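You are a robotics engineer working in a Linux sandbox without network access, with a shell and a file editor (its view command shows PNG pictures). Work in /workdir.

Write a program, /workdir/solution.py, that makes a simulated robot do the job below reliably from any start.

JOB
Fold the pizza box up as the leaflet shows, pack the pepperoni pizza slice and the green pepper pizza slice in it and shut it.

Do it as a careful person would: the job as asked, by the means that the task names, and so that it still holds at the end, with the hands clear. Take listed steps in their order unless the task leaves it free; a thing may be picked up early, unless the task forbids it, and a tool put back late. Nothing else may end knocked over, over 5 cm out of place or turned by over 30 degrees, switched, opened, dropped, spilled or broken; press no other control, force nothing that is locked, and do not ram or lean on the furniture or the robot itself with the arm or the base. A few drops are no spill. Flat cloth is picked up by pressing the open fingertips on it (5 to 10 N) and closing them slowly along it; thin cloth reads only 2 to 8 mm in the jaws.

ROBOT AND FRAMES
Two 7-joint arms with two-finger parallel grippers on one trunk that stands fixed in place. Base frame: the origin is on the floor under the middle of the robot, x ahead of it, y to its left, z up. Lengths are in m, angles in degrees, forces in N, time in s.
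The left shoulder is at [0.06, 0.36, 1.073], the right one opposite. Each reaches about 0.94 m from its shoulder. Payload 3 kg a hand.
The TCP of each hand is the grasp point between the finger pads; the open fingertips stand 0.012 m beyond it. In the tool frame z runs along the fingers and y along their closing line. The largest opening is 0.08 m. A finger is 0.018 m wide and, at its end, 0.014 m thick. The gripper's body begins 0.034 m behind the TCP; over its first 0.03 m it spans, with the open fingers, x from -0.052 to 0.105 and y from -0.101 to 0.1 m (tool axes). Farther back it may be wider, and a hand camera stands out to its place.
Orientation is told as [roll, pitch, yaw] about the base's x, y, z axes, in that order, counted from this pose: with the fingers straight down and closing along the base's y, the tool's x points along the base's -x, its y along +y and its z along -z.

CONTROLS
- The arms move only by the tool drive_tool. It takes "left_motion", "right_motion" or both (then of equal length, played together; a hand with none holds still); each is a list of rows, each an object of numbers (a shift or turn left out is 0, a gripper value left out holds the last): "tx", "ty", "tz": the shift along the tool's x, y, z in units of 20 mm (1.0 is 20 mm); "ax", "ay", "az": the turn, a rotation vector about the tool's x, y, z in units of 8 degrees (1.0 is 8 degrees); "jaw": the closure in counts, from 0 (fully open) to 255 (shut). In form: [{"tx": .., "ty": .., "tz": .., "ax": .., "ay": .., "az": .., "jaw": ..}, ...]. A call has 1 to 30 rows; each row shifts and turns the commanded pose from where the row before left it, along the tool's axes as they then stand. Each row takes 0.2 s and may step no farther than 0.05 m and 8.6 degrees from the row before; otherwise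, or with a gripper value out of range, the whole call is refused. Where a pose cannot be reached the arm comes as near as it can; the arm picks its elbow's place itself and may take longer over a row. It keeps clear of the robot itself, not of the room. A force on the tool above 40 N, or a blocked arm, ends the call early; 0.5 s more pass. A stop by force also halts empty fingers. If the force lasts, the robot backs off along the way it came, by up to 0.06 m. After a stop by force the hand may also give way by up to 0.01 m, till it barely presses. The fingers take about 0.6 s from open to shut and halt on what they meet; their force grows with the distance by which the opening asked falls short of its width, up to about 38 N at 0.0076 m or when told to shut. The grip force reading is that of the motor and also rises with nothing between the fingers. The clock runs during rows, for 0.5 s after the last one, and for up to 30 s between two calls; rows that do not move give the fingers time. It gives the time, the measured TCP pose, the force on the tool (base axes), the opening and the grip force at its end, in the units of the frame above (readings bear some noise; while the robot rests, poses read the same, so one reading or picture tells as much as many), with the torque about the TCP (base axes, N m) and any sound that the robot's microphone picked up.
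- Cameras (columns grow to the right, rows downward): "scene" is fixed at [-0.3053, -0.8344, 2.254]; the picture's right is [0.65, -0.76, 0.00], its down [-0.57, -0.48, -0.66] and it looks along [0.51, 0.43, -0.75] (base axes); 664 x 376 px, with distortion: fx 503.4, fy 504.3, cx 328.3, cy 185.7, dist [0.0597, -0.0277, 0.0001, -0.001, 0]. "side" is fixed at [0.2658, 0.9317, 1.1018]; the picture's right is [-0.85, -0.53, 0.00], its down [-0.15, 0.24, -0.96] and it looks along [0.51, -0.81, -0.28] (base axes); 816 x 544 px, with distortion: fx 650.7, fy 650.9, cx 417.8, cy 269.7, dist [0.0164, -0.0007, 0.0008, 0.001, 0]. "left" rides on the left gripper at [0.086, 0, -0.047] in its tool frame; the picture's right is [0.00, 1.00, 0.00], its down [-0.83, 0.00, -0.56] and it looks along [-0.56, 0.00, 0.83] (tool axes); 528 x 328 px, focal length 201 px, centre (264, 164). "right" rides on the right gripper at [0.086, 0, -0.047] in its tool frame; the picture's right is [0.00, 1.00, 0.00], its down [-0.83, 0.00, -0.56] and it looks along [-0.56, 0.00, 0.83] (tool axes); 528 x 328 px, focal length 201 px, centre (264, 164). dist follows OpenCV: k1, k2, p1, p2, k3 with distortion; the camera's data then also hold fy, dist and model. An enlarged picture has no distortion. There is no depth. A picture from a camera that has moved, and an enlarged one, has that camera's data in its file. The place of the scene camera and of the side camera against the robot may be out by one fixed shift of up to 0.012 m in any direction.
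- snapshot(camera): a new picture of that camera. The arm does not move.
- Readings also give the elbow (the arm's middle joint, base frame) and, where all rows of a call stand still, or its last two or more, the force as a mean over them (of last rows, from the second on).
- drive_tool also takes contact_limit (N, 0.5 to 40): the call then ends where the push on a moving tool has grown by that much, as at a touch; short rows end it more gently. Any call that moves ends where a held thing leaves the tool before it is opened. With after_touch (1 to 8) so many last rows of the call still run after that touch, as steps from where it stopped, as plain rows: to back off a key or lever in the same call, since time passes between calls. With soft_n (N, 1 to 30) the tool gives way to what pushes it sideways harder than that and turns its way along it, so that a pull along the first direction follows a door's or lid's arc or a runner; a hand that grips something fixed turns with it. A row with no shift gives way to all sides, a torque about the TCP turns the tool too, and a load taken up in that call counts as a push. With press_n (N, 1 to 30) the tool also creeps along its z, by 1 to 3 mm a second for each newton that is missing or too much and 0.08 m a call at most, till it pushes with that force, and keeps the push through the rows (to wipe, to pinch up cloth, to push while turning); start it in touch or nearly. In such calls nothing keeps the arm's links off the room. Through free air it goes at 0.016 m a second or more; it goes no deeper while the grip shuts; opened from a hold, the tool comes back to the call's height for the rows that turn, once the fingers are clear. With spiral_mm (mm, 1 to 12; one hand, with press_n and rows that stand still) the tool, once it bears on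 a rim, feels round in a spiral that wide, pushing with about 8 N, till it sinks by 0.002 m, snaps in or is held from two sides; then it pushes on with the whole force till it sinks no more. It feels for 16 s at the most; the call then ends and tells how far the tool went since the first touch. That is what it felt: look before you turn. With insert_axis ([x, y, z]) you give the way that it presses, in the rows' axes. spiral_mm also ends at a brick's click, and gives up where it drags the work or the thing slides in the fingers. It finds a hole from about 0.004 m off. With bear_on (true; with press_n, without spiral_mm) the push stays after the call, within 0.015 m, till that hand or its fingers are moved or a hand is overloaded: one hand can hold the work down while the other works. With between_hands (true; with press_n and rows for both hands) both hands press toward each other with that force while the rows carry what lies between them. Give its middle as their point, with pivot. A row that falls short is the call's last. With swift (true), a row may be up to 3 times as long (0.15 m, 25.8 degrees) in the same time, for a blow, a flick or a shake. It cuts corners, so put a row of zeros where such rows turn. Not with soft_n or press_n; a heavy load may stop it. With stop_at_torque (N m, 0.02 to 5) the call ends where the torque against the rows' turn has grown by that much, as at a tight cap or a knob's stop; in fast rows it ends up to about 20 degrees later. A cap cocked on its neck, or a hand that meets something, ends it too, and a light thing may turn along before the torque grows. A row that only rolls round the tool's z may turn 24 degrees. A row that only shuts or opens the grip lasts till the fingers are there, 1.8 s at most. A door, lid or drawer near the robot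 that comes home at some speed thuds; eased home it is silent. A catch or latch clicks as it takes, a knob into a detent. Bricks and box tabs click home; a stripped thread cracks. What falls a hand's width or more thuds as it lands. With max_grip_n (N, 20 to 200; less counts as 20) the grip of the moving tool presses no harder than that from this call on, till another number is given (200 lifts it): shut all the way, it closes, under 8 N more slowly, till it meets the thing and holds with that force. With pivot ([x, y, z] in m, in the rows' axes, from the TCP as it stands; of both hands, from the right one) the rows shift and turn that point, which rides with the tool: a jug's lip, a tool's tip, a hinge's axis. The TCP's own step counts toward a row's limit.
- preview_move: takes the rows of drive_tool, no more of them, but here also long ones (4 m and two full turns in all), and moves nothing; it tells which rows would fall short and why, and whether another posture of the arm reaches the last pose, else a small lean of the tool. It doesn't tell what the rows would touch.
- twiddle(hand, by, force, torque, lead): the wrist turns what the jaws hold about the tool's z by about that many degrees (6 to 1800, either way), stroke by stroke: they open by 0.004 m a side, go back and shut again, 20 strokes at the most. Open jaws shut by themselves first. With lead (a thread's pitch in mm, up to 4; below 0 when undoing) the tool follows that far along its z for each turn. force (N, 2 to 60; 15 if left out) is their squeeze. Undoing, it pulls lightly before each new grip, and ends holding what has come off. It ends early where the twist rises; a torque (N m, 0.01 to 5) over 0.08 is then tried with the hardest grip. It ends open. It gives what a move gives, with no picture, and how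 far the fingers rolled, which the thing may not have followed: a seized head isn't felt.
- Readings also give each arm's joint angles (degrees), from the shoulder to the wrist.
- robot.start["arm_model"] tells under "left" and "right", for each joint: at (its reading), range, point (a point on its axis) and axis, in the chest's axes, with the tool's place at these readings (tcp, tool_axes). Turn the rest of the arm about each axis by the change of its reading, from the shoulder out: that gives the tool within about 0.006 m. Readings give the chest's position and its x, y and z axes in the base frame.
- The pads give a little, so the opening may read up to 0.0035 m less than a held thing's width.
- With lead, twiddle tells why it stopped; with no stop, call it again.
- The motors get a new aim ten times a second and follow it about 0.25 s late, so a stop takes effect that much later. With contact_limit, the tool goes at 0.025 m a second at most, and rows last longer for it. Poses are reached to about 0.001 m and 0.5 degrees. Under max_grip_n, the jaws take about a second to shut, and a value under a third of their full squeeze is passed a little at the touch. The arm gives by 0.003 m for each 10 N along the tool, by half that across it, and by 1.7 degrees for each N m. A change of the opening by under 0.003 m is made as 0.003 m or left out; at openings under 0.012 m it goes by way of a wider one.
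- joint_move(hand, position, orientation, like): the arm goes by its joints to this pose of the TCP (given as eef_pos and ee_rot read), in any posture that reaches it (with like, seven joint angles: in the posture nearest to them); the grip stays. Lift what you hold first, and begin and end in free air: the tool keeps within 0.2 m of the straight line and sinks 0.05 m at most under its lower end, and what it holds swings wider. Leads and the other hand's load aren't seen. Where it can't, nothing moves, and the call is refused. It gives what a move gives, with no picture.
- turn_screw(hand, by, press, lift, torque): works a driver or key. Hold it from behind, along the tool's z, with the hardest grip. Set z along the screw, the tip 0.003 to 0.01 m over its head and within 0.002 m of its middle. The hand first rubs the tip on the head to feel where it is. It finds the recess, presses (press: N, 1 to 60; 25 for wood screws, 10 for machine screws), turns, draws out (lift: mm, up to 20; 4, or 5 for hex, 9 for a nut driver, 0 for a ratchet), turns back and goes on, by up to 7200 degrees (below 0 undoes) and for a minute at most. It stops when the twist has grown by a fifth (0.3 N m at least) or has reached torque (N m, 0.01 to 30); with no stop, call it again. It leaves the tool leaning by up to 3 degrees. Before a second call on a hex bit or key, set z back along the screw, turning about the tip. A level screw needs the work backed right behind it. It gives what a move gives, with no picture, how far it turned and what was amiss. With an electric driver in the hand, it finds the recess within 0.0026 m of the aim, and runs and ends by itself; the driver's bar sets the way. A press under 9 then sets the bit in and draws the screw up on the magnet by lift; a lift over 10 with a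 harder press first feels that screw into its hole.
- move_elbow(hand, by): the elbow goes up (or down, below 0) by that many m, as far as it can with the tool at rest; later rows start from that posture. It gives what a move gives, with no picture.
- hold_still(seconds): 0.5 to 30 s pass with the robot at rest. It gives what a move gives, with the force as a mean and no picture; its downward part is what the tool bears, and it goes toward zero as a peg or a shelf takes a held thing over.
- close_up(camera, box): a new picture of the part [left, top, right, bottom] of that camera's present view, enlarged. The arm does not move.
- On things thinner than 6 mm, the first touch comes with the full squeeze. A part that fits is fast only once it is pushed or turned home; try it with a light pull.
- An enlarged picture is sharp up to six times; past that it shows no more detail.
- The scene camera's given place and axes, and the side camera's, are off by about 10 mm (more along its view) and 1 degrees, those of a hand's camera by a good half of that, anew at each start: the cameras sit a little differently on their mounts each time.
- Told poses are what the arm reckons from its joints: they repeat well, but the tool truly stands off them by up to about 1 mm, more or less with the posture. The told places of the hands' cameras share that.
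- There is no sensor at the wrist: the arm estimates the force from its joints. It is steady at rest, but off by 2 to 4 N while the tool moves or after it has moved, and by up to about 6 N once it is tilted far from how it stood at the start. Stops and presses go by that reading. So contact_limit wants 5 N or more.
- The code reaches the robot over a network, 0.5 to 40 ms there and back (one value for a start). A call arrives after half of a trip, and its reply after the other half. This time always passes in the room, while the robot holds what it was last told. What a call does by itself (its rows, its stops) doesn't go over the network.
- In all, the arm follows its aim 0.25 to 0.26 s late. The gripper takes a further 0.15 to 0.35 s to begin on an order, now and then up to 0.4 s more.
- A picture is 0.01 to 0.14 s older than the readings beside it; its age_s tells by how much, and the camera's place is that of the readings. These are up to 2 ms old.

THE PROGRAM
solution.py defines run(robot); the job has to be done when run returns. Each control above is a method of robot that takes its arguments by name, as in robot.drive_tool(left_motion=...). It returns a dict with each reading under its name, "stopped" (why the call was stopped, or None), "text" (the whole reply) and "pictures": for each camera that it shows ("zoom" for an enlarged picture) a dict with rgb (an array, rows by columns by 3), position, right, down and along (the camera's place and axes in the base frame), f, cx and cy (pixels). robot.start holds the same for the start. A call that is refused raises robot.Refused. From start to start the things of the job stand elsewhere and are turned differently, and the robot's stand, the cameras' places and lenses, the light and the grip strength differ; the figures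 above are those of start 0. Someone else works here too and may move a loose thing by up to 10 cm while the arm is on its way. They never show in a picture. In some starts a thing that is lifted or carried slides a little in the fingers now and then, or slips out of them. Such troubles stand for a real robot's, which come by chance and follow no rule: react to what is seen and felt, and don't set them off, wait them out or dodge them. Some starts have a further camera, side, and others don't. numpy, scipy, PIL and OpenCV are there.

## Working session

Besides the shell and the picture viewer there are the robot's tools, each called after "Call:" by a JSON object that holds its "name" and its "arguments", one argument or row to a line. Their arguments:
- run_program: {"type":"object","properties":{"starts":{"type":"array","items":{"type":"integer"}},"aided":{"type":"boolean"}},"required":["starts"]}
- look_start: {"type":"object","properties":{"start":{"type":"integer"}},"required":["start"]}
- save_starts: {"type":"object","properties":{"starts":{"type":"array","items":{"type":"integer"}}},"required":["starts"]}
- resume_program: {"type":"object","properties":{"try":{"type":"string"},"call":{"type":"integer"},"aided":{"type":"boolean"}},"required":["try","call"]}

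Start 0 reads:
clock: 0.0
left_eef_pos: [0.5931, 0.3036, 1.0371]
left_ee_rot: [0.0, 0.0, 0.0]
left_wrist_force: [0.0, 0.0, 0.0]
left_torque: [0.0, 0.0, 0.0]
left_grip_width: 0.0799
left_grip_force: 0.2
left_joint angles: [3.7, 0.1, 2.3, 123.7, 0.0, 56.2, 6.0]
left_elbow: [0.1431, 0.3509, 1.3889]
right_eef_pos: [0.3913, -0.6182, 1.0052]
right_ee_rot: [0.0, 0.0, 0.0]
right_wrist_force: [0.0, 0.0, 0.0]
right_torque: [0.0, 0.0, 0.0]
right_grip_width: 0.0799
right_grip_force: 0.0
right_joint angles: [-35.1, -17.0, -2.8, 147.6, -1.1, 49.4, -37.1]
right_elbow: [0.0459, -0.3551, 1.3991]
chest position: [0.0001, 0.0001, 1.0731]
chest axes: [[1.0, 0.0, 0.0], [0.0, 1.0, 0.0], [0.0, 0.0, 1.0]]
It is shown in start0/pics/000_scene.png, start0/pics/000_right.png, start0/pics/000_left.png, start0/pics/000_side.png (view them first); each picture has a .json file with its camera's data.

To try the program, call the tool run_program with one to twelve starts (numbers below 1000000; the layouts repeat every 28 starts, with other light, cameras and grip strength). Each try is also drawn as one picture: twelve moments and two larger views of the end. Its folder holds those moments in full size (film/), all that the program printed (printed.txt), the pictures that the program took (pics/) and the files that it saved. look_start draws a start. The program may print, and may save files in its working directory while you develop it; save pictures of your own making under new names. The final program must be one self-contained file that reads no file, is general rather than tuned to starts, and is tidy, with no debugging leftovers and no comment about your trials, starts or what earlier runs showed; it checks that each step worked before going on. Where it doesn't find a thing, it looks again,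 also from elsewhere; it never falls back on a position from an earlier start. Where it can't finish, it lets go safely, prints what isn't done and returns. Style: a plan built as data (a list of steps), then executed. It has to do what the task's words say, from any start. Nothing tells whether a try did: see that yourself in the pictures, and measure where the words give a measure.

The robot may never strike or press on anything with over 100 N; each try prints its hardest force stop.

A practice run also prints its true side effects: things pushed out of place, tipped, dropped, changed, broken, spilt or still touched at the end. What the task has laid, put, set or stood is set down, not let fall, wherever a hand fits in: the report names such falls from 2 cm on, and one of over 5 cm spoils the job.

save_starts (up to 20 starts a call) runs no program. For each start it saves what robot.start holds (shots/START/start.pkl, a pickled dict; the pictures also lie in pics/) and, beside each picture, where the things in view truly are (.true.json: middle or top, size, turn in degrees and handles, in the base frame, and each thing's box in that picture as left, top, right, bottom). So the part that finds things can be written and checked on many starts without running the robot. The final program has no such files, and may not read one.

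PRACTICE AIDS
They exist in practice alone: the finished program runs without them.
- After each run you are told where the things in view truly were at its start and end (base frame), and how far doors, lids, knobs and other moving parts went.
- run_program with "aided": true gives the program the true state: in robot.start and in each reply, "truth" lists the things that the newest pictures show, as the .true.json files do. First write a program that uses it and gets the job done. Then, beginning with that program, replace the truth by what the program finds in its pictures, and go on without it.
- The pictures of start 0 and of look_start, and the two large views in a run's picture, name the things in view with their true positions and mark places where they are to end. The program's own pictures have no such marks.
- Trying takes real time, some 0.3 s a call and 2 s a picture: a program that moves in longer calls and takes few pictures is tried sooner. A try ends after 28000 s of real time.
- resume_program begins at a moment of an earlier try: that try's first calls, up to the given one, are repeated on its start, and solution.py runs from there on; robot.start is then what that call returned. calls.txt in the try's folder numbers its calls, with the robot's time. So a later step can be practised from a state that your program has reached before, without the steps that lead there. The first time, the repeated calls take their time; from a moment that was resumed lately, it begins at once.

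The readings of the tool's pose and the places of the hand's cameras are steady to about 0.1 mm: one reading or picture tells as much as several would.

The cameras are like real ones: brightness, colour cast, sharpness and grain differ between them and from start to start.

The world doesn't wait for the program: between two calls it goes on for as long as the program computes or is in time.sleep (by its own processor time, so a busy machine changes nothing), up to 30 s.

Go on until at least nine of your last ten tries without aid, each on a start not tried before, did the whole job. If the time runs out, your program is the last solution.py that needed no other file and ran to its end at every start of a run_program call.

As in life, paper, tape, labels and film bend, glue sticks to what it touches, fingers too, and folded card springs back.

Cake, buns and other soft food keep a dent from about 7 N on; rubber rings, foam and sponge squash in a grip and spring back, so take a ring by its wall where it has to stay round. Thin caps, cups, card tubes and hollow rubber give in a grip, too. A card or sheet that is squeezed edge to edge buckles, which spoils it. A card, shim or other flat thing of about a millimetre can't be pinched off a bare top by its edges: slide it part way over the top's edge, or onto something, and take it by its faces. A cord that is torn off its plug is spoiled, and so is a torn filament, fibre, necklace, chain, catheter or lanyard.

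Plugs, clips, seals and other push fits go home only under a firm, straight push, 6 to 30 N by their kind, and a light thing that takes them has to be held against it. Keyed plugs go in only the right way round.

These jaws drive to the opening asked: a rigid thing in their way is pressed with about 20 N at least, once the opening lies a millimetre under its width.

```bash
cd /workdir; ls -laR . | head -50; nproc; free -g; python3 -V
```

```text
.:
total 16
drwxr-xr-x  4 agent agent 4096 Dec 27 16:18 .
drwxr-xr-x 22 root  root  4096 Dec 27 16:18 ..
drwxr-xr-x  2 agent agent 4096 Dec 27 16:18 pics
drwxr-xr-x  3 agent agent 4096 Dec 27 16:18 start0

./pics:
total 8
drwxr-xr-x 2 agent agent 4096 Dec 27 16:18 .
drwxr-xr-x 4 agent agent 4096 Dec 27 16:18 ..

./start0:
total 12
drwxr-xr-x 3 agent agent 4096 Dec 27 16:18 .
drwxr-xr-x 4 agent agent 4096 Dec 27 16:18 ..
drwxr-xr-x 2 agent agent 4096 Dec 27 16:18 pics

./start0/pics:
total 1632
drwxr-xr-x 2 agent agent   4096 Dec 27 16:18 .
drwxr-xr-x 3 agent agent   4096 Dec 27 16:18 ..
-rw-r--r-- 1 agent agent    196 Jan  1  1970 000_left.json
-rw-r--r-- 1 agent agent 261956 Jan  1  1970 000_left.png
-rw-r--r-- 1 agent agent    197 Jan  1  1970 000_right.json
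-rw-r--r-- 1 agent agent 243641 Jan  1  1970 000_right.png
-rw-r--r-- 1 agent agent    276 Jan  1  1970 000_scene.json
-rw-r--r-- 1 agent agent 403996 Jan  1  1970 000_scene.png
-rw-r--r-- 1 agent agent    276 Jan  1  1970 000_side.json
-rw-r--r-- 1 agent agent 729300 Jan  1  1970 000_side.png
2
               total        used        free      shared  buff/cache   available
Mem:               3           0           3           0           0           3
Swap:              0           0           0
Python 3.13.15
```

View /workdir/start0/pics/000_scene.png

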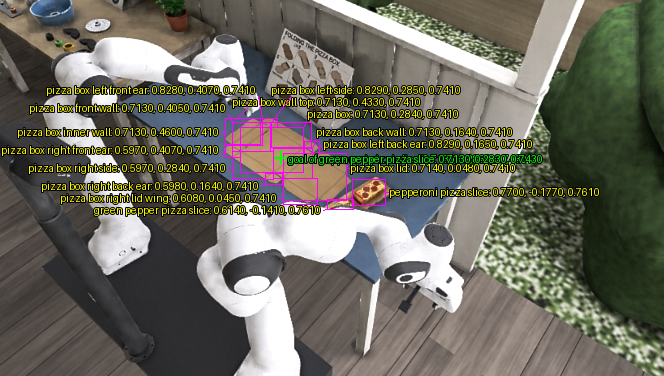

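View /workdir/start0/pics/000_side.png

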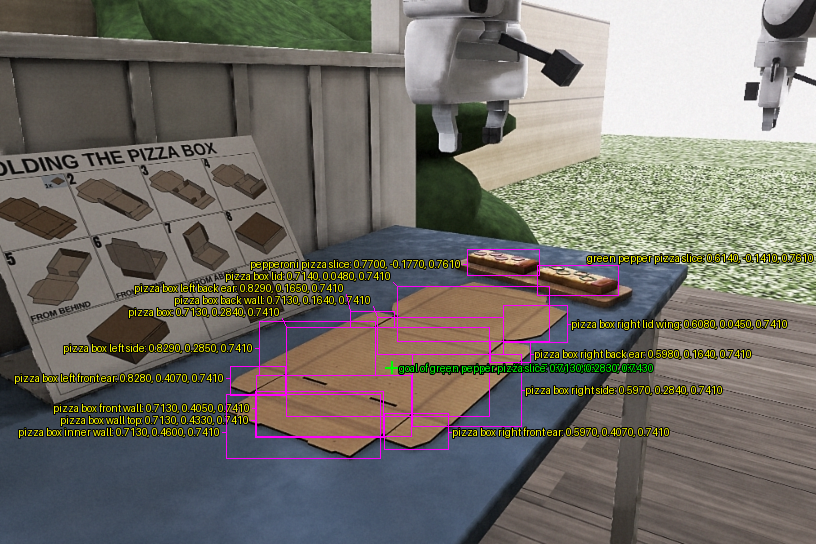

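View /workdir/start0/pics/000_left.png

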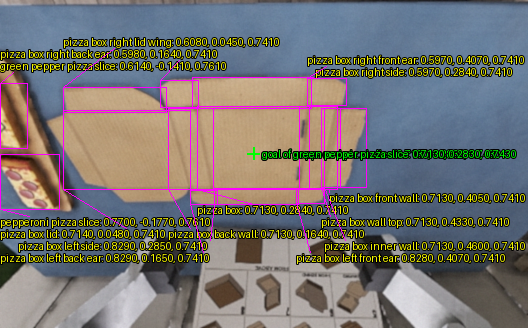

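View /workdir/start0/pics/000_right.png

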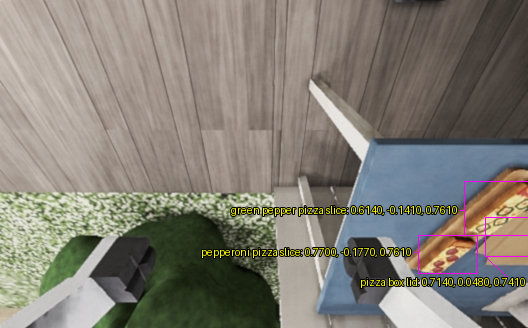

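Call:
{"name": "save_starts", "arguments": {
  "starts": [0,1,2,3,4,5,6,7,8,9,10,11,12,13,14,15,16,17,18,19]
}}

```text
shots/0: start.pkl, pics/000_scene.true.json, pics/000_right.true.json, pics/000_left.true.json, pics/000_side.true.json
shots/1: start.pkl, pics/000_scene.true.json, pics/000_right.true.json, pics/000_left.true.json, pics/000_side.true.json
shots/2: start.pkl, pics/000_scene.true.json, pics/000_right.true.json, pics/000_left.true.json, pics/000_side.true.json
shots/3: start.pkl, pics/000_scene.true.json, pics/000_right.true.json, pics/000_left.true.json, pics/000_side.true.json
shots/4: start.pkl, pics/000_scene.true.json, pics/000_right.true.json, pics/000_left.true.json, pics/000_side.true.json
shots/5: start.pkl, pics/000_scene.true.json, pics/000_right.true.json, pics/000_left.true.json, pics/000_side.true.json
shots/6: start.pkl, pics/000_scene.true.json, pics/000_right.true.json, pics/000_left.true.json, pics/000_side.true.json
shots/7: start.pkl, pics/000_scene.true.json, pics/000_right.true.json, pics/000_left.true.json, pics/000_side.true.json
shots/8: start.pkl, pics/000_scene.true.json, pics/000_right.true.json, pics/000_left.true.json, pics/000_side.true.json
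shots/9: start.pkl, pics/000_scene.true.json, pics/000_right.true.json, pics/000_left.true.json, pics/000_side.true.json
shots/10: start.pkl, pics/000_scene.true.json, pics/000_right.true.json, pics/000_left.true.json, pics/000_side.true.json
shots/11: start.pkl, pics/000_scene.true.json, pics/000_right.true.json, pics/000_left.true.json, pics/000_side.true.json
shots/12: start.pkl, pics/000_scene.true.json, pics/000_right.true.json, pics/000_left.true.json, pics/000_side.true.json
shots/13: start.pkl, pics/000_scene.true.json, pics/000_right.true.json, pics/000_left.true.json, pics/000_side.true.json
shots/14: start.pkl, pics/000_scene.true.json, pics/000_right.true.json, pics/000_left.true.json, pics/000_side.true.json
shots/15: start.pkl, pics/000_scene.true.json, pics/000_right.true.json, pics/000_left.true.json, pics/000_side.true.json
shots/16: start.pkl, pics/000_scene.true.json, pics/000_right.true.json, pics/000_left.true.json, pics/000_side.true.json
shots/17: start.pkl, pics/000_scene.true.json, pics/000_right.true.json, pics/000_left.true.json, pics/000_side.true.json
shots/18: start.pkl, pics/000_scene.true.json, pics/000_right.true.json, pics/000_left.true.json, pics/000_side.true.json
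shots/19: start.pkl, pics/000_scene.true.json, pics/000_right.true.json, pics/000_left.true.json, pics/000_side.true.json
```

```bash
cd /workdir; cat start0/pics/*.json; ls -R shots | head -40
```

```text
{"position": [0.5082, 0.3038, 1.0847], "right": [0.0005, 1.0, -0.0013], "down": [0.8263, 0.0003, 0.5633], "along": [0.5633, -0.0014, -0.8263], "f": 200.7, "cx": 264.0, "cy": 164.0, "age_s": 0.018}{"position": [0.3046, -0.6182, 1.0515], "right": [-0.0005, 1.0, -0.0011], "down": [0.8262, 0.001, 0.5634], "along": [0.5634, -0.0006, -0.8262], "f": 200.7, "cx": 264.0, "cy": 164.0, "age_s": 0.014}{"position": [-0.3053, -0.8344, 2.254], "right": [0.6481, -0.7616, 0.0], "down": [-0.5692, -0.4844, -0.6644], "along": [0.506, 0.4306, -0.7474], "f": 503.4, "cx": 328.3, "cy": 185.7, "fy": 504.3, "dist": [0.0597, -0.0277, 0.0001, -0.001, 0], "model": "radial", "age_s": 0.028}{"position": [0.2658, 0.9317, 1.1018], "right": [-0.8484, -0.5293, 0.0], "down": [-0.1484, 0.2378, -0.9599], "along": [0.5081, -0.8144, -0.2803], "f": 650.7, "cx": 417.8, "cy": 269.7, "fy": 650.9, "dist": [0.0164, -0.0007, 0.0008, 0.001, 0], "model": "radial", "age_s": 0.038}shots:
0
1
10
11
12
13
14
15
16
17
18
19
2
3
4
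5
6
7
8
9

shots/0:
pics
start.pkl

shots/0/pics:
000_left.json
000_left.png
000_left.true.json
000_right.json
000_right.png
000_right.true.json
000_scene.json
000_scene.png
000_scene.true.json
000_side.json
000_side.png
000_side.true.json
```

Call:
{"name": "save_starts", "arguments": {
  "starts": [20,21,22,23,24,25,26,27]
}}

```text
shots/20: start.pkl, pics/000_scene.true.json, pics/000_right.true.json, pics/000_left.true.json, pics/000_side.true.json
shots/21: start.pkl, pics/000_scene.true.json, pics/000_right.true.json, pics/000_left.true.json, pics/000_side.true.json
shots/22: start.pkl, pics/000_scene.true.json, pics/000_right.true.json, pics/000_left.true.json, pics/000_side.true.json
shots/23: start.pkl, pics/000_scene.true.json, pics/000_right.true.json, pics/000_left.true.json, pics/000_side.true.json
shots/24: start.pkl, pics/000_scene.true.json, pics/000_right.true.json, pics/000_left.true.json, pics/000_side.true.json
shots/25: start.pkl, pics/000_scene.true.json, pics/000_right.true.json, pics/000_left.true.json, pics/000_side.true.json
shots/26: start.pkl, pics/000_scene.true.json, pics/000_right.true.json, pics/000_left.true.json, pics/000_side.true.json
shots/27: start.pkl, pics/000_scene.true.json, pics/000_right.true.json, pics/000_left.true.json, pics/000_side.true.json
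```

```bash
cd /workdir; cat shots/0/pics/000_scene.true.json; echo; python3 -c "
import pickle
d=pickle.load(open('shots/0/start.pkl','rb'))
for k,v in d.items():
    if k=='pictures':
        for c,p in v.items(): print(c,{a:(b.shape if hasattr(b,'shape') else b) for a,b in p.items()})
    else: print(k,v)
"
```

```text
{"time_s": 0.0, "things": [{"name": "pizza box", "centre": [0.713, 0.284, 0.741], "size": [0.183, 0.193, 0.003], "yaw": -180.0, "tilt": 0, "foot_top_z": [0.74, 0.743], "box": [240, 127, 303, 172]}, {"name": "pepperoni pizza slice", "centre": [0.77, -0.177, 0.761], "size": [0.054, 0.13, 0.018], "yaw": 80.0, "tilt": 0, "foot_top_z": [0.752, 0.77], "box": [352, 179, 385, 205]}, {"name": "pizza box inside", "top": [0.713, 0.283, 0.743], "size": [0.156, 0.156], "yaw": -180.0}, {"name": "green pepper pizza slice", "centre": [0.614, -0.141, 0.761], "size": [0.054, 0.13, 0.018], "yaw": 75.0, "tilt": 0, "foot_top_z": [0.752, 0.77], "box": [327, 199, 353, 209]}, {"name": "pizza box right side", "centre": [0.597, 0.284, 0.741], "moves": "turns", "axis": [0.0, 1.0, 0.0], "pivot": [0.622, 0.284, 0.741], "now": 0.0, "shut_open": [90.0, 0.0], "box": [232, 151, 273, 179]}, {"name": "pizza box right front ear", "centre": [0.597, 0.407, 0.741], "handles": [[0.602, 0.429, 0.741]], "moves": "turns", "axis": [1.0, 0.0, 0.0], "pivot": [0.597, 0.377, 0.741], "now": -0.0, "shut_open": [90.0, 0.0], "box": [225, 145, 240, 157]}, {"name": "pizza box right back ear", "centre": [0.598, 0.164, 0.741], "handles": [[0.602, 0.144, 0.741]], "moves": "turns", "axis": [-1.0, 0.0, 0.0], "pivot": [0.597, 0.191, 0.741], "now": 0.0, "shut_open": [90.0, 0.0], "box": [265, 173, 282, 184]}, {"name": "pizza box front wall", "centre": [0.713, 0.405, 0.741], "moves": "turns", "axis": [1.0, 0.0, 0.0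], "pivot": [0.713, 0.381, 0.741], "now": -0.0, "shut_open": [90.0, 0.0], "box": [232, 122, 270, 151]}, {"name": "pizza box wall top", "centre": [0.713, 0.433, 0.741], "moves": "turns", "axis": [1.0, 0.0, 0.0], "pivot": [0.713, 0.429, 0.741], "now": -0.0, "shut_open": [90.0, 0.0], "box": [232, 122, 262, 145]}, {"name": "pizza box back wall", "centre": [0.713, 0.164, 0.741], "moves": "turns", "axis": [-1.0, 0.0, 0.0], "pivot": [0.713, 0.188, 0.741], "now": -0.0, "shut_open": [90.0, 0.0], "box": [273, 148, 312, 178]}, {"name": "pizza box inner wall", "centre": [0.713, 0.46, 0.741], "handles": [[0.713, 0.475, 0.741]], "moves": "turns", "axis": [1.0, 0.0, 0.0], "pivot": [0.713, 0.436, 0.741], "now": 0.0, "shut_open": [90.0, 0.0], "box": [225, 118, 260, 144]}, {"name": "pizza box left side", "centre": [0.829, 0.285, 0.741], "moves": "turns", "axis": [0.0, -1.0, 0.0], "pivot": [0.805, 0.285, 0.741], "now": 0.0, "shut_open": [90.0, 0.0], "box": [271, 122, 311, 147]}, {"name": "pizza box left front ear", "centre": [0.828, 0.407, 0.741], "handles": [[0.819, 0.43, 0.741]], "moves": "turns", "axis": [1.0, 0.0, 0.0], "pivot": [0.829, 0.378, 0.741], "now": -0.0, "shut_open": [90.0, 0.0], "box": [262, 118, 277, 127]}, {"name": "pizza box right lid wing", "centre": [0.608, 0.045, 0.741], "handles": [[0.595, 0.034, 0.741]], "moves": "turns", "axis": [0.0, 1.0, 0.0], "pivot": [0.627, 0.048, 0.741], "now": 0.0, "shut_open": [90.0, 0.0], "box": [283, 178, 317, 204]}, {"name": "pizza box left back ear", "centre": [0.829, 0.165, 0.741], "handles": [[0.819, 0.144, 0.741]], "moves": "turns", "axis": [-1.0, 0.0, 0.0], "pivot": [0.83, 0.192, 0.741], "now": 0.0, "shut_open": [90.0, 0.0], "box": [304, 141, 319, 153]}, {"name": "pizza box lid", "centre": [0.714, 0.048, 0.741], "moves": "turns", "axis":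 [-1.0, 0.0, 0.0], "pivot": [0.713, 0.14, 0.741], "now": 0.0, "shut_open": [90.0, 0.0], "box": [283, 153, 346, 200]}]}
stopped None
text clock: 0.0
left_eef_pos: [0.5931, 0.3036, 1.0371]
left_ee_rot: [0.0, 0.0, 0.0]
left_wrist_force: [0.0, 0.0, 0.0]
left_torque: [0.0, 0.0, 0.0]
left_grip_width: 0.0799
left_grip_force: 0.2
left_joint angles: [3.7, 0.1, 2.3, 123.7, 0.0, 56.2, 6.0]
left_elbow: [0.1431, 0.3509, 1.3889]
right_eef_pos: [0.3913, -0.6182, 1.0052]
right_ee_rot: [0.0, 0.0, 0.0]
right_wrist_force: [0.0, 0.0, 0.0]
right_torque: [0.0, 0.0, 0.0]
right_grip_width: 0.0799
right_grip_force: 0.0
right_joint angles: [-35.1, -17.0, -2.8, 147.6, -1.1, 49.4, -37.1]
right_elbow: [0.0459, -0.3551, 1.3991]
chest position: [0.0001, 0.0001, 1.0731]
chest axes: [[1.0, 0.0, 0.0], [0.0, 1.0, 0.0], [0.0, 0.0, 1.0]]
clock 0.0
left_eef_pos [0.5931, 0.3036, 1.0371]
left_ee_rot [0.0, 0.0, 0.0]
left_wrist_force [0.0, 0.0, 0.0]
left_torque [0.0, 0.0, 0.0]
left_grip_width 0.0799
left_grip_force 0.2
left_joint angles [3.7, 0.1, 2.3, 123.7, 0.0, 56.2, 6.0]
left_elbow [0.1431, 0.3509, 1.3889]
right_eef_pos [0.3913, -0.6182, 1.0052]
right_ee_rot [0.0, 0.0, 0.0]
right_wrist_force [0.0, 0.0, 0.0]
right_torque [0.0, 0.0, 0.0]
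right_grip_width 0.0799
right_grip_force 0.0
right_joint angles [-35.1, -17.0, -2.8, 147.6, -1.1, 49.4, -37.1]
right_elbow [0.0459, -0.3551, 1.3991]
chest position [0.0001, 0.0001, 1.0731]
chest axes [[1.0, 0.0, 0.0], [0.0, 1.0, 0.0], [0.0, 0.0, 1.0]]
scene {'position': (3,), 'right': (3,), 'down': (3,), 'along': (3,), 'f': 503.4, 'cx': 328.3, 'cy': 185.7, 'fy': 504.3, 'dist': (5,), 'model': 'radial', 'age_s': 0.028, 'rgb': (376, 664, 3)}
right {'position': (3,), 'right': (3,), 'down': (3,), 'along': (3,), 'f': 200.7, 'cx': 264.0, 'cy': 164.0, 'age_s': 0.014, 'rgb': (328, 528, 3)}
left {'position': (3,), 'right': (3,), 'down': (3,), 'along': (3,), 'f': 200.7, 'cx': 264.0, 'cy': 164.0, 'age_s': 0.018, 'rgb': (328, 528, 3)}
side {'position': (3,), 'right': (3,), 'down': (3,), 'along': (3,), 'f': 650.7, 'cx': 417.8, 'cy': 269.7, 'fy': 650.9, 'dist': (5,), 'model': 'radial', 'age_s': 0.038, 'rgb': (544, 816, 3)}
arm_model {'left': {'at': [3.74, 0.09, 2.3, 123.69, 0.03, 56.24, 5.99], 'range': [[-164.0, 164.0], [-99.0, 99.0], [-164.0, 164.0], [6.0, 174.0], [-164.0, 164.0], [-33.0, 179.0], [-209.0, 119.0]], 'point': [[0.06, 0.36, 0.0], [0.06, 0.36, 0.0], [0.0605, 0.36, 0.316], [0.1425, 0.3513, 0.3159], [0.5055, 0.3129, 0.171], [0.5055, 0.3129, 0.171], [0.593, 0.3036, 0.064]], 'axis': [[0.0, 0.0, -1.0], [0.0653, 0.9979, 0.0], [-0.0015, 0.0001, -1.0], [0.1052, 0.9945, -0.0001], [-0.8266, 0.0875, 0.5559], [0.1049, 0.9945, -0.0005], [0.0003, 0.0005, 1.0]], 'slides': [False, False, False, False, False, False, False], 'tcp': [0.593, 0.3035, -0.036], 'tool_axes': [[-1.0, 0.0006, 0.0003], [0.0006, 1.0, -0.0005], [-0.0003, -0.0005, -1.0]]}, 'right': {'at': [-35.12, -17.02, -2.79, 147.57, -1.08, 49.42, -37.08], 'range': [[-164.0, 164.0], [-99.0, 99.0], [-164.0, 164.0], [6.0, 174.0], [-164.0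, 164.0], [-33.0, 179.0], [-209.0, 119.0]], 'point': [[0.06, -0.36, 0.0], [0.06, -0.36, 0.0], [-0.0156, -0.3068, 0.3022], [0.0465, -0.3554, 0.3263], [0.3211, -0.5649, 0.1392], [0.3211, -0.5649, 0.1392], [0.3913, -0.618, 0.0322]], 'axis': [[0.0, 0.0, 1.0], [0.5752, 0.818, 0.0], [-0.2394, 0.1683, 0.9562], [0.6126, 0.7902, 0.0143], [0.606, -0.458, -0.6504], [0.6029, 0.7978, -0.0001], [0.0001, -0.0002, -1.0]], 'slides': [False, False, False, False, False, False, False], 'tcp': [0.3913, -0.618, -0.0678], 'tool_axes': [[-1.0, 0.0, -0.0001], [0.0, 1.0, -0.0002], [0.0001, -0.0002, -1.0]]}}
```

```bash
cd /workdir; mkdir -p dev; cat > dev/summ.py <<'E'
import json,glob,pickle,numpy as np
for s in range(28):
    T={}
    for f in glob.glob(f'shots/{s}/pics/*.true.json'):
        for t in json.load(open(f))['things']: T[t['name']]=t
    d=pickle.load(open(f'shots/{s}/start.pkl','rb'))
    b=T['pizza box']
    print(s,'box',b['centre'],b['size'],b['yaw'],'side' in d['pictures'], d['left_eef_pos'],d['right_eef_pos'],d['chest position'])
    for n in T:
        if 'slice' in n or 'pizza box' not in n: print('     ',n,T[n].get('centre'),T[n].get('size'),T[n].get('yaw'))
    print('     ',len(T), T['pizza box inside']['size'])
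E
python3 dev/summ.py
```

```text
0 box [0.713, 0.284, 0.741] [0.183, 0.193, 0.003] -180.0 True [0.5931, 0.3036, 1.0371] [0.3913, -0.6182, 1.0052] [0.0001, 0.0001, 1.0731]
      pepperoni pizza slice [0.77, -0.177, 0.761] [0.054, 0.13, 0.018] 80.0
      green pepper pizza slice [0.614, -0.141, 0.761] [0.054, 0.13, 0.018] 75.0
      16 [0.156, 0.156]
1 box [0.642, 0.087, 0.741] [0.183, 0.193, 0.003] -3.0 True [0.572, 0.1691, 1.0199] [0.5203, -0.3766, 1.0498] [0.0, 0.0, 1.073]
      pepperoni pizza slice [0.618, -0.292, 0.761] [0.054, 0.13, 0.018] -115.0
      green pepper pizza slice [0.759, -0.367, 0.761] [0.054, 0.13, 0.018] -120.0
      serving board [0.688, -0.329, 0.746] [0.1, 0.33, 0.012] -118.0
      16 [0.156, 0.156]
2 box [0.731, 0.213, 0.741] [0.183, 0.193, 0.003] -8.0 True [0.5166, 0.3017, 1.008] [0.5534, -0.163, 1.0575] [0.0001, -0.0, 1.0728]
      pepperoni pizza slice [0.679, -0.252, 0.761] [0.054, 0.13, 0.018] -72.0
      green pepper pizza slice [0.833, -0.21, 0.761] [0.054, 0.13, 0.018] -77.0
      serving board [0.756, -0.231, 0.746] [0.1, 0.33, 0.012] -75.0
      16 [0.156, 0.156]
3 box [0.7, 0.198, 0.741] [0.183, 0.193, 0.003] -8.0 True [0.5457, 0.2736, 1.0155] [0.4486, -0.7358, 0.9782] [-0.0, -0.0001, 1.0729]
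      pepperoni pizza slice [0.737, -0.217, 0.761] [0.054, 0.13, 0.018] -95.0
      green pepper pizza slice [0.896, -0.24, 0.761] [0.054, 0.13, 0.018] -100.0
      16 [0.156, 0.156]
4 box [0.681, 0.253, 0.741] [0.183, 0.193, 0.003] 29.0 True [0.558, 0.316, 0.9803] [0.6298, -0.15, 1.039] [0.0002, 0.0, 1.0731]
      pepperoni pizza slice [0.693, -0.055, 0.761] [0.054, 0.13, 0.018] -88.0
      green pepper pizza slice [0.853, -0.057, 0.761] [0.054, 0.13, 0.018] -93.0
      serving board [0.773, -0.056, 0.746] [0.1, 0.33, 0.012] -91.0
      16 [0.156, 0.156]
5 box [0.66, 0.252, 0.741] [0.183, 0.193, 0.003] -19.0 True [0.6092, 0.3021, 0.9756] [0.5497, -0.1218, 1.0355] [-0.0, -0.0001, 1.073]
      pepperoni pizza slice [0.703, -0.234, 0.761] [0.054, 0.13, 0.018] -13.0
      green pepper pizza slice [0.747, -0.08, 0.761] [0.054, 0.13, 0.018] -18.0
      16 [0.156, 0.156]
6 box [0.691, 0.119, 0.741] [0.183, 0.193, 0.003] 36.0 True [0.4999, 0.2128, 1.0054] [0.5088, -0.2105, 1.0608] [0.0001, -0.0001, 1.073]
      pepperoni pizza slice [0.704, -0.26, 0.761] [0.054, 0.13, 0.018] -46.0
      green pepper pizza slice [0.825, -0.156, 0.761] [0.054, 0.13, 0.018] -51.0
      serving board [0.764, -0.208, 0.746] [0.1, 0.33, 0.012] -49.0
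      16 [0.156, 0.156]
7 box [0.629, 0.203, 0.741] [0.183, 0.193, 0.003] 28.0 True [0.4497, 0.2925, 0.9861] [0.5488, -0.1858, 1.0374] [-0.0001, 0.0, 1.073]
      pepperoni pizza slice [0.847, -0.062, 0.761] [0.054, 0.13, 0.018] 142.0
      green pepper pizza slice [0.743, -0.183, 0.761] [0.054, 0.13, 0.018] 137.0
      serving board [0.795, -0.123, 0.746] [0.1, 0.33, 0.012] 139.0
      16 [0.156, 0.156]
8 box [0.691, 0.179, 0.741] [0.183, 0.193, 0.003] -9.0 True [0.5468, 0.2114, 1.0372] [0.5842, -0.3556, 0.9915] [0.0001, 0.0001, 1.073]
      pepperoni pizza slice [0.84, -0.3, 0.761] [0.054, 0.13, 0.018] 88.0
      green pepper pizza slice [0.681, -0.286, 0.761] [0.054, 0.13, 0.018] 83.0
      serving board [0.76, -0.293, 0.746] [0.1, 0.33, 0.012] 85.0
      16 [0.156, 0.156]
9 box [0.651, 0.179, 0.741] [0.183, 0.193, 0.003] -22.0 True [0.5325, 0.3193, 1.0384] [0.6104, -0.1821, 1.0414] [0.0001, -0.0001, 1.0729]
      pepperoni pizza slice [0.733, -0.26, 0.761] [0.054, 0.13, 0.018] 46.0
      green pepper pizza slice [0.624, -0.143, 0.761] [0.054, 0.13, 0.018] 41.0
      serving board [0.678, -0.201, 0.746] [0.1, 0.33, 0.012] 43.0
      16 [0.156, 0.156]
10 box [0.714, 0.093, 0.741] [0.183, 0.193, 0.003] 0.0 True [0.5319, 0.2187, 1.0343] [0.483, -0.281, 1.0238] [-0.0, 0.0003, 1.0729]
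      pepperoni pizza slice [0.701, -0.193, 0.761] [0.054, 0.13, 0.018] -93.0
      green pepper pizza slice [0.86, -0.209, 0.761] [0.054, 0.13, 0.018] -98.0
      serving board [0.78, -0.201, 0.746] [0.1, 0.33, 0.012] -96.0
      16 [0.156, 0.156]
11 box [0.692, 0.393, 0.741] [0.183, 0.193, 0.003] 8.0 True [0.5103, 0.3262, 0.9767] [0.6708, -0.114, 0.9744] [-0.0001, -0.0001, 1.0731]
      pepperoni pizza slice [0.841, -0.092, 0.761] [0.054, 0.13, 0.018] 151.0
      green pepper pizza slice [0.756, -0.227, 0.761] [0.054, 0.13, 0.018] 146.0
      serving board [0.799, -0.16, 0.746] [0.1, 0.33, 0.012] 148.0
      16 [0.156, 0.156]
12 box [0.723, 0.166, 0.741] [0.183, 0.193, 0.003] -1.0 True [0.506, 0.1663, 1.0268] [0.5128, -0.2548, 0.9898] [0.0001, 0.0001, 1.0729]
      pepperoni pizza slice [0.71, -0.19, 0.761] [0.054, 0.13, 0.018] 144.0
      green pepper pizza slice [0.609, -0.314, 0.761] [0.054, 0.13, 0.018] 139.0
      serving board [0.659, -0.252, 0.746] [0.1, 0.33, 0.012] 141.0
      15 [0.156, 0.156]
13 box [0.649, 0.226, 0.741] [0.183, 0.193, 0.003] 24.0 True [0.5671, 0.2841, 1.0695] [0.394, -0.6145, 1.0081] [0.0001, -0.0001, 1.0729]
      pepperoni pizza slice [0.865, -0.125, 0.761] [0.054, 0.13, 0.018] 123.0
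      green pepper pizza slice [0.726, -0.205, 0.761] [0.054, 0.13, 0.018] 118.0
      16 [0.156, 0.156]
14 box [0.616, 0.098, 0.741] [0.183, 0.193, 0.003] 17.0 True [0.5708, 0.1494, 1.0782] [0.5117, -0.2289, 1.036] [-0.0, -0.0, 1.0729]
      pepperoni pizza slice [0.901, -0.168, 0.761] [0.054, 0.13, 0.018] 141.0
      green pepper pizza slice [0.793, -0.287, 0.761] [0.054, 0.13, 0.018] 136.0
      16 [0.156, 0.156]
15 box [0.615, 0.07, 0.741] [0.183, 0.193, 0.003] -13.0 True [0.4825, 0.0548, 1.0375] [0.4769, -0.3531, 1.081] [0.0, 0.0, 1.073]
      pepperoni pizza slice [0.801, -0.428, 0.761] [0.054, 0.13, 0.018] 32.0
      green pepper pizza slice [0.723, -0.288, 0.761] [0.054, 0.13, 0.018] 27.0
      16 [0.156, 0.156]
16 box [0.571, 0.301, 0.741] [0.183, 0.193, 0.003] -8.0 True [0.5719, 0.3897, 1.0476] [0.5502, -0.1686, 1.0296] [0.0001, 0.0, 1.0731]
      pepperoni pizza slice [0.789, -0.085, 0.761] [0.054, 0.13, 0.018] 75.0
      green pepper pizza slice [0.637, -0.034, 0.761] [0.054, 0.13, 0.018] 70.0
      serving board [0.713, -0.06, 0.746] [0.1, 0.33, 0.012] 72.0
      16 [0.156, 0.156]
17 box [0.635, 0.232, 0.741] [0.183, 0.193, 0.003] 22.0 True [0.4532, 0.2794, 1.0648] [0.4038, -0.6007, 1.0149] [-0.0001, 0.0, 1.0731]
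      pepperoni pizza slice [0.685, -0.181, 0.761] [0.054, 0.13, 0.018] -30.0
      green pepper pizza slice [0.773, -0.047, 0.761] [0.054, 0.13, 0.018] -35.0
      16 [0.156, 0.156]
18 box [0.653, 0.084, 0.741] [0.183, 0.193, 0.003] -8.0 True [0.6616, 0.1808, 1.0486] [0.3053, -0.7006, 0.9729] [0.0001, -0.0002, 1.073]
      pepperoni pizza slice [0.705, -0.428, 0.761] [0.054, 0.13, 0.018] 20.0
      green pepper pizza slice [0.658, -0.275, 0.761] [0.054, 0.13, 0.018] 15.0
      16 [0.156, 0.156]
19 box [0.687, 0.23, 0.741] [0.183, 0.193, 0.003] -5.0 True [0.4952, 0.2259, 1.0824] [0.3739, -0.6388, 1.0058] [-0.0002, -0.0001, 1.0731]
      pepperoni pizza slice [0.906, -0.234, 0.761] [0.054, 0.13, 0.018] 62.0
      green pepper pizza slice [0.77, -0.151, 0.761] [0.054, 0.13, 0.018] 57.0
      12 [0.156, 0.156]
20 box [0.64, 0.282, 0.741] [0.183, 0.193, 0.003] 9.0 True [0.5757, 0.3058, 0.976] [0.5571, -0.1224, 1.0344] [0.0001, 0.0001, 1.073]
      pepperoni pizza slice [0.783, -0.066, 0.761] [0.054, 0.13, 0.018] -168.0
      green pepper pizza slice [0.809, -0.224, 0.761] [0.054, 0.13, 0.018] -173.0
      16 [0.156, 0.156]
21 box [0.644, 0.249, 0.741] [0.183, 0.193, 0.003] 3.0 True [0.6028, 0.3346, 1.0718] [0.402, -0.6038, 1.0275] [0.0, 0.0001, 1.073]
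      pepperoni pizza slice [0.862, -0.058, 0.761] [0.054, 0.13, 0.018] 175.0
      green pepper pizza slice [0.839, -0.216, 0.761] [0.054, 0.13, 0.018] 170.0
      16 [0.156, 0.156]
22 box [0.682, 0.236, 0.741] [0.183, 0.193, 0.003] 4.0 True [0.539, 0.3073, 0.9865] [0.6282, -0.1897, 1.0223] [-0.0001, -0.0001, 1.0728]
      pepperoni pizza slice [0.621, -0.101, 0.761] [0.054, 0.13, 0.018] -136.0
      green pepper pizza slice [0.727, -0.221, 0.761] [0.054, 0.13, 0.018] -141.0
      serving board [0.674, -0.161, 0.746] [0.1, 0.33, 0.012] -139.0
      16 [0.156, 0.156]
23 box [0.7, 0.11, 0.741] [0.183, 0.193, 0.003] -7.0 True [0.6618, 0.188, 0.982] [0.5272, -0.2497, 1.0627] [-0.0, 0.0, 1.0733]
      pepperoni pizza slice [0.913, -0.218, 0.761] [0.054, 0.13, 0.018] 90.0
      green pepper pizza slice [0.753, -0.211, 0.761] [0.054, 0.13, 0.018] 85.0
      16 [0.156, 0.156]
24 box [0.616, 0.134, 0.741] [0.183, 0.193, 0.003] -3.0 True [0.5416, 0.2163, 1.0242] [0.4625, -0.2638, 1.0135] [0.0001, 0.0001, 1.0729]
      pepperoni pizza slice [0.591, -0.345, 0.761] [0.054, 0.13, 0.018] 1.0
      green pepper pizza slice [0.598, -0.185, 0.761] [0.054, 0.13, 0.018] -4.0
      serving board [0.595, -0.265, 0.746] [0.1, 0.33, 0.012] -2.0
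      16 [0.156, 0.156]
25 box [0.703, 0.151, 0.741] [0.183, 0.193, 0.003] 0.0 True [0.6153, 0.246, 1.0634] [0.5108, -0.169, 1.025] [-0.0001, 0.0001, 1.073]
      pepperoni pizza slice [0.754, -0.128, 0.761] [0.054, 0.13, 0.018] 89.0
      green pepper pizza slice [0.594, -0.118, 0.761] [0.054, 0.13, 0.018] 84.0
      serving board [0.674, -0.123, 0.746] [0.1, 0.33, 0.012] 86.0
      16 [0.156, 0.156]
26 box [0.699, 0.178, 0.741] [0.183, 0.193, 0.003] 38.0 True [0.6046, 0.3047, 1.0637] [0.5908, -0.1692, 1.0002] [0.0001, -0.0, 1.0728]
      pepperoni pizza slice [0.668, -0.2, 0.761] [0.054, 0.13, 0.018] -60.0
      green pepper pizza slice [0.812, -0.129, 0.761] [0.054, 0.13, 0.018] -65.0
      serving board [0.74, -0.164, 0.746] [0.1, 0.33, 0.012] -63.0
      16 [0.156, 0.156]
27 box [0.663, 0.161, 0.741] [0.183, 0.193, 0.003] 3.0 True [0.5857, 0.3248, 1.0062] [0.5878, -0.2015, 1.0273] [-0.0002, -0.0, 1.073]
      pepperoni pizza slice [0.778, -0.101, 0.761] [0.054, 0.13, 0.018] 121.0
      green pepper pizza slice [0.636, -0.175, 0.761] [0.054, 0.13, 0.018] 116.0
      serving board [0.707, -0.138, 0.746] [0.1, 0.33, 0.012] 118.0
      16 [0.156, 0.156]
```

```bash
cd /workdir; python3 -c "
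from PIL import Image
im=Image.open('shots/0/pics/000_side.png').crop((0,120,330,410)).resize((1320,1160),Image.LANCZOS); im.save('dev/a.png')
W=Image.new('RGB',(664*3,376*4))
for i in range(12):
    W.paste(Image.open(f'shots/{i}/pics/000_scene.png').resize((664,376)),(664*(i%3),376*(i//3)))
W.save('dev/b.png')
"
```

```text
(no output)
```

View /workdir/dev/a.png

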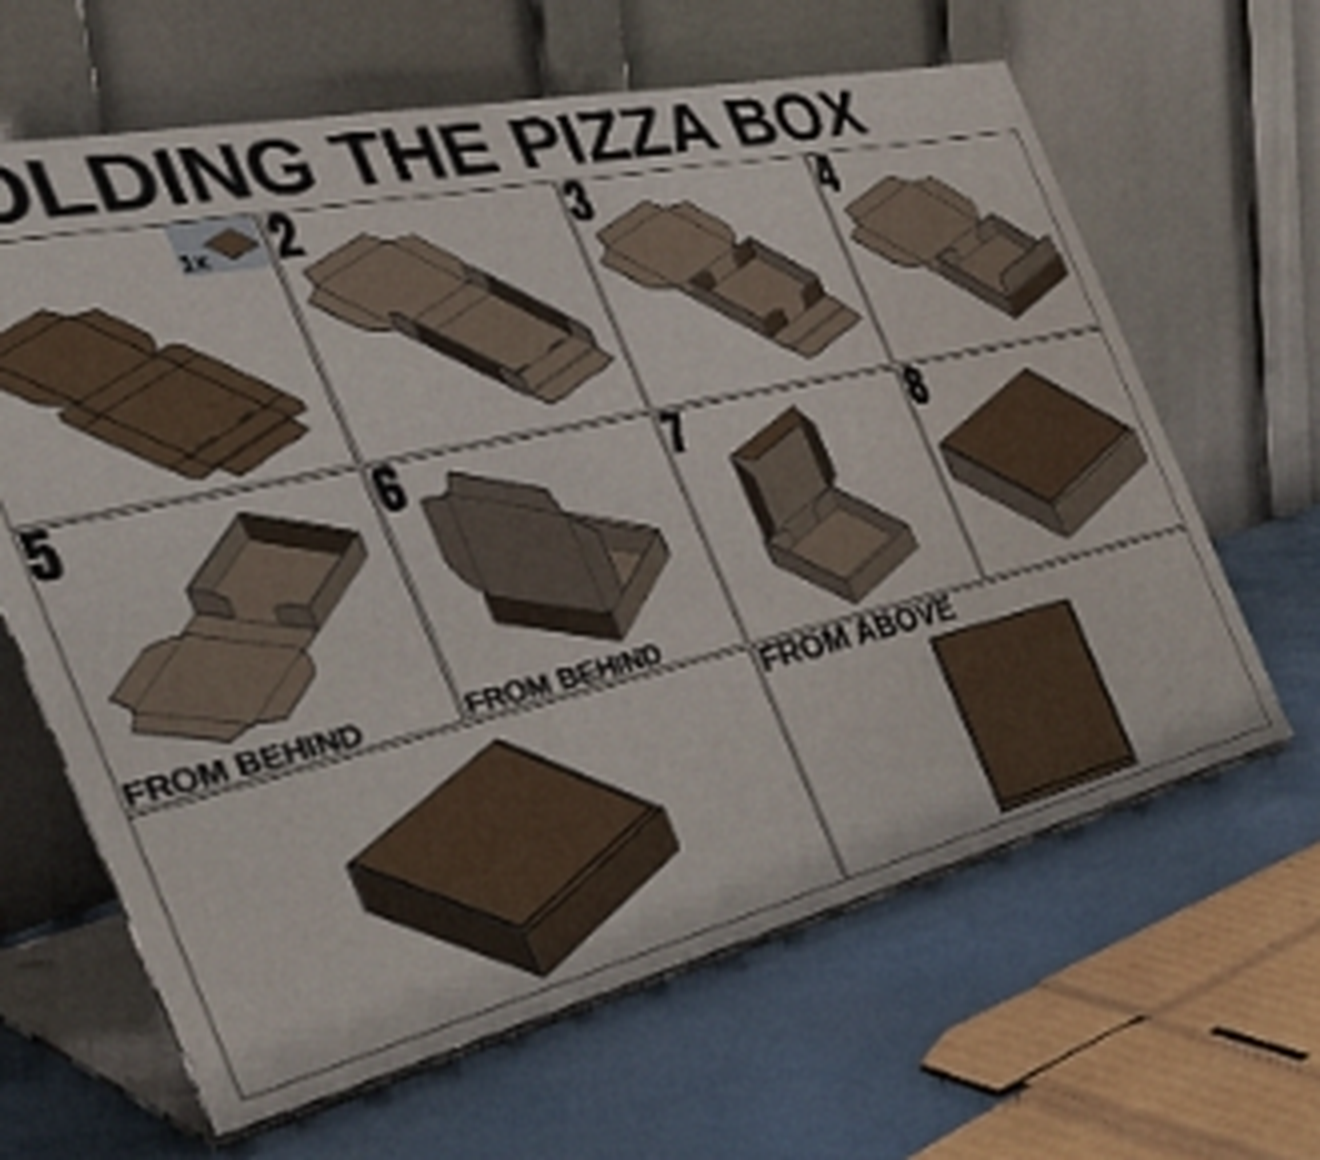

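View /workdir/dev/b.png

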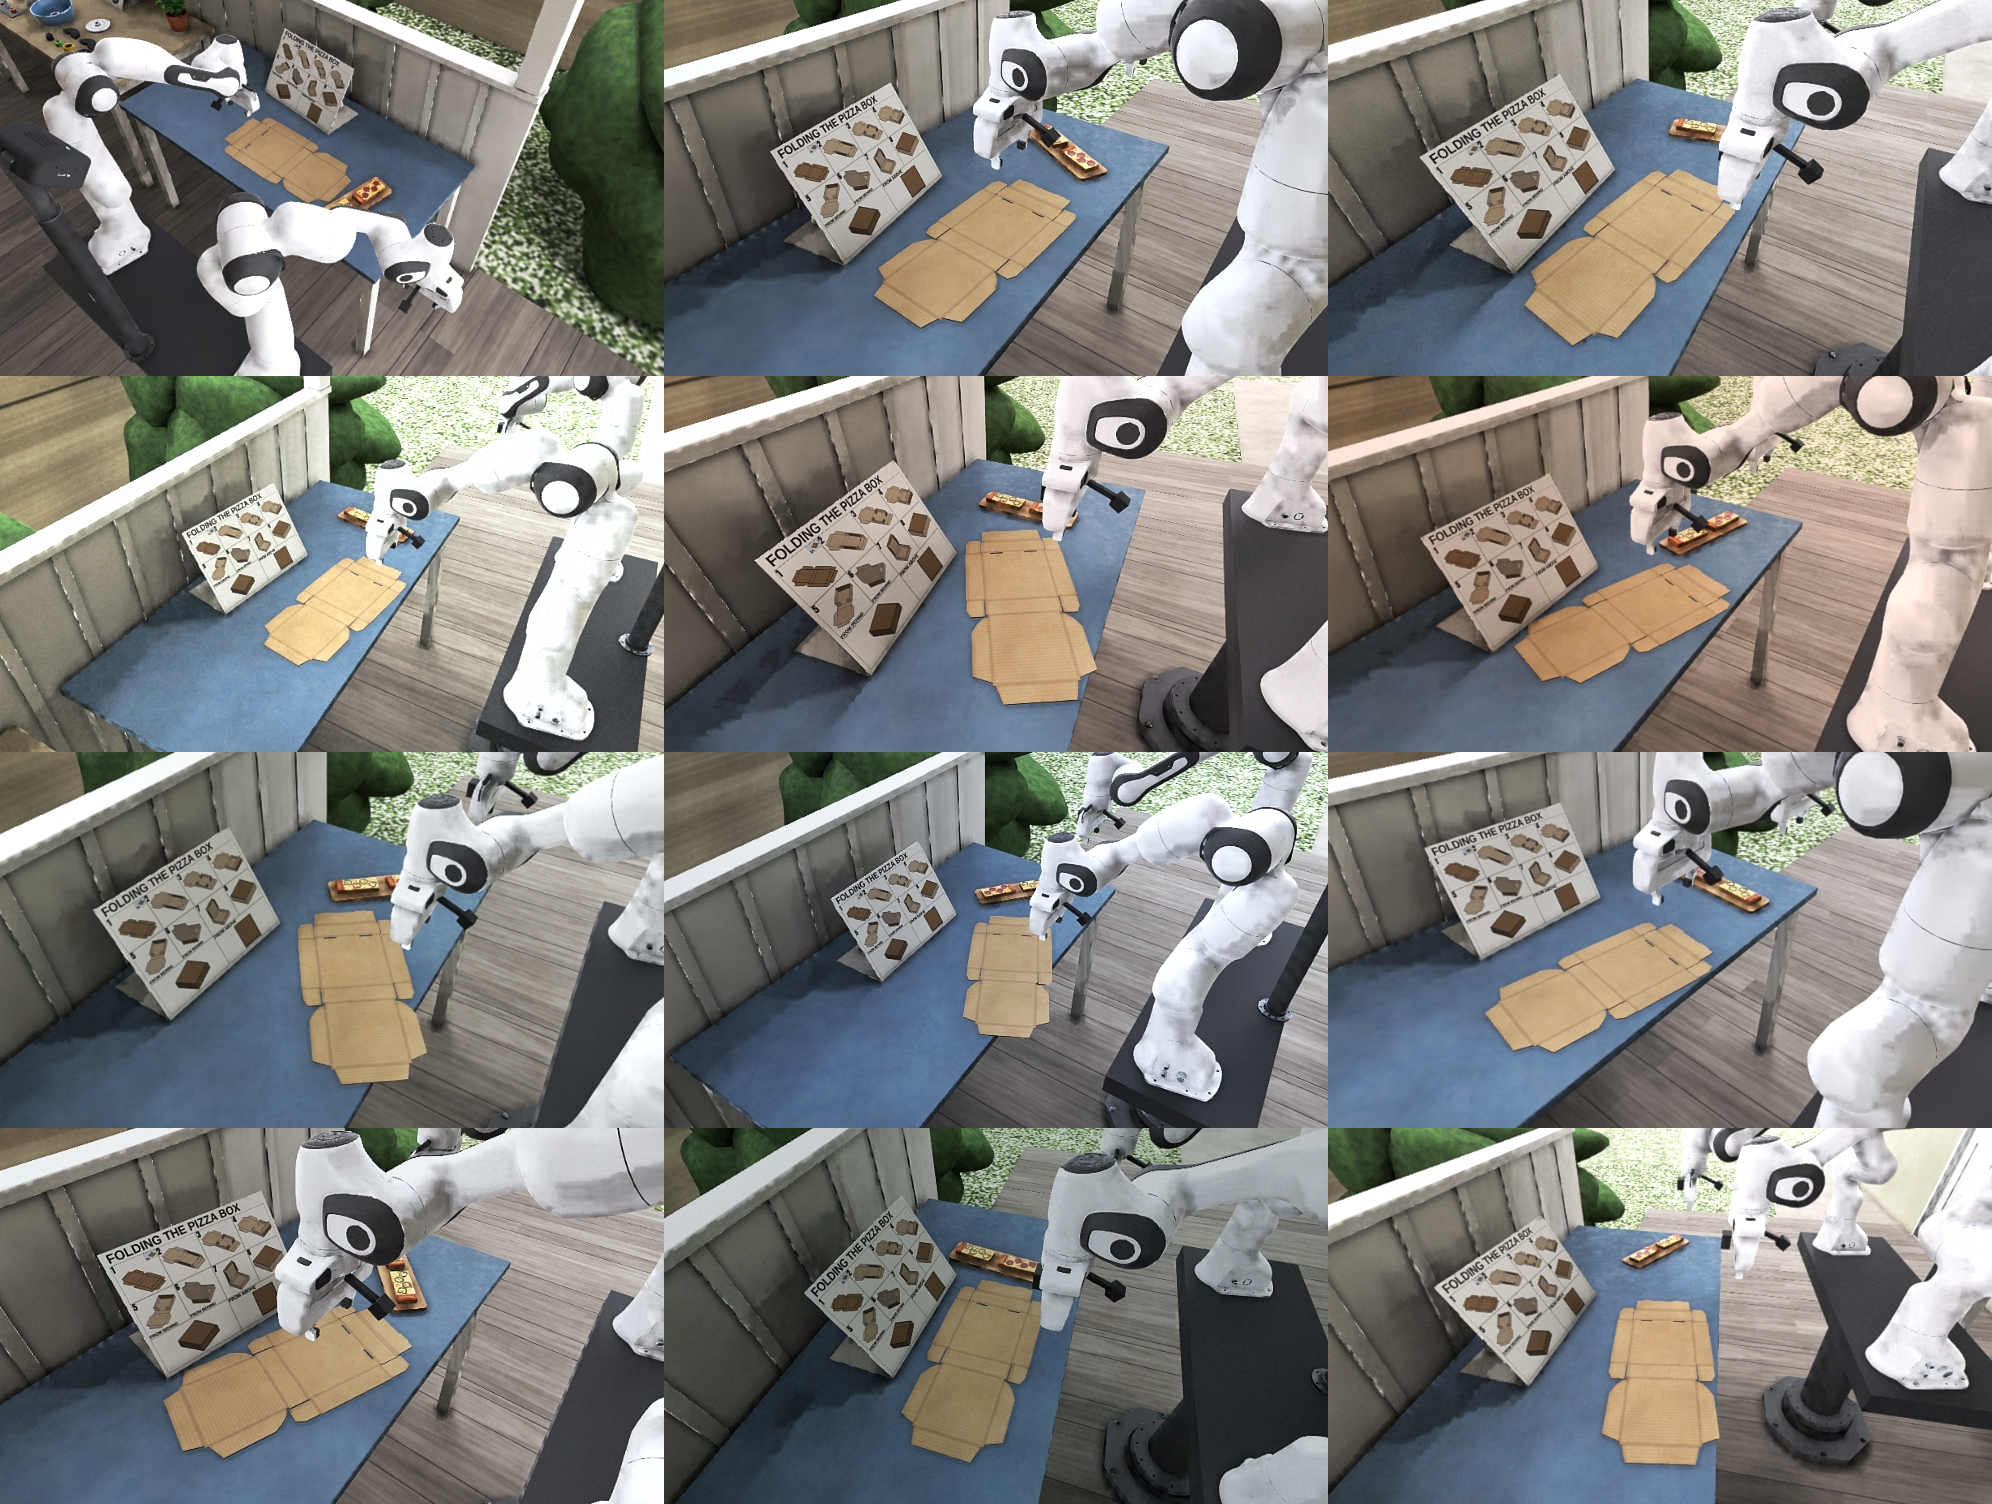

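```bash
cd /workdir; cat > solution.py <<'E'
import numpy as np, pickle
from PIL import Image
def run(robot):
    r=robot.close_up(camera="scene",box=[90,70,290,270])
    print(r['text']); print({k:v for k,v in r.items() if k not in('text','pictures')})
    r=robot.close_up(camera="scene",box=[110,100,210,200])
    r=robot.close_up(camera="scene",box=[180,90,280,190])
    print(robot.start['truth'])
    r=robot.joint_move(hand='left',position=[0.70,0.2,1.1],orientation=[0,34,0])
    print(r['text'])
    r=robot.snapshot(camera='left')
    print(r['pictures']['left']['along'],r['pictures']['left']['position'])
    r=robot.close_up(camera="left",box=[100,60,428,268])
    print(r['pictures']['zoom']['rgb'].shape, {k:v for k,v in r['pictures']['zoom'].items() if k!='rgb'})
    r=robot.drive_tool(left_motion=[{'jaw':255}])
    print(r['text'],r['pictures'].keys())
    print(dir(robot))
E
```

```text
(no output)
```

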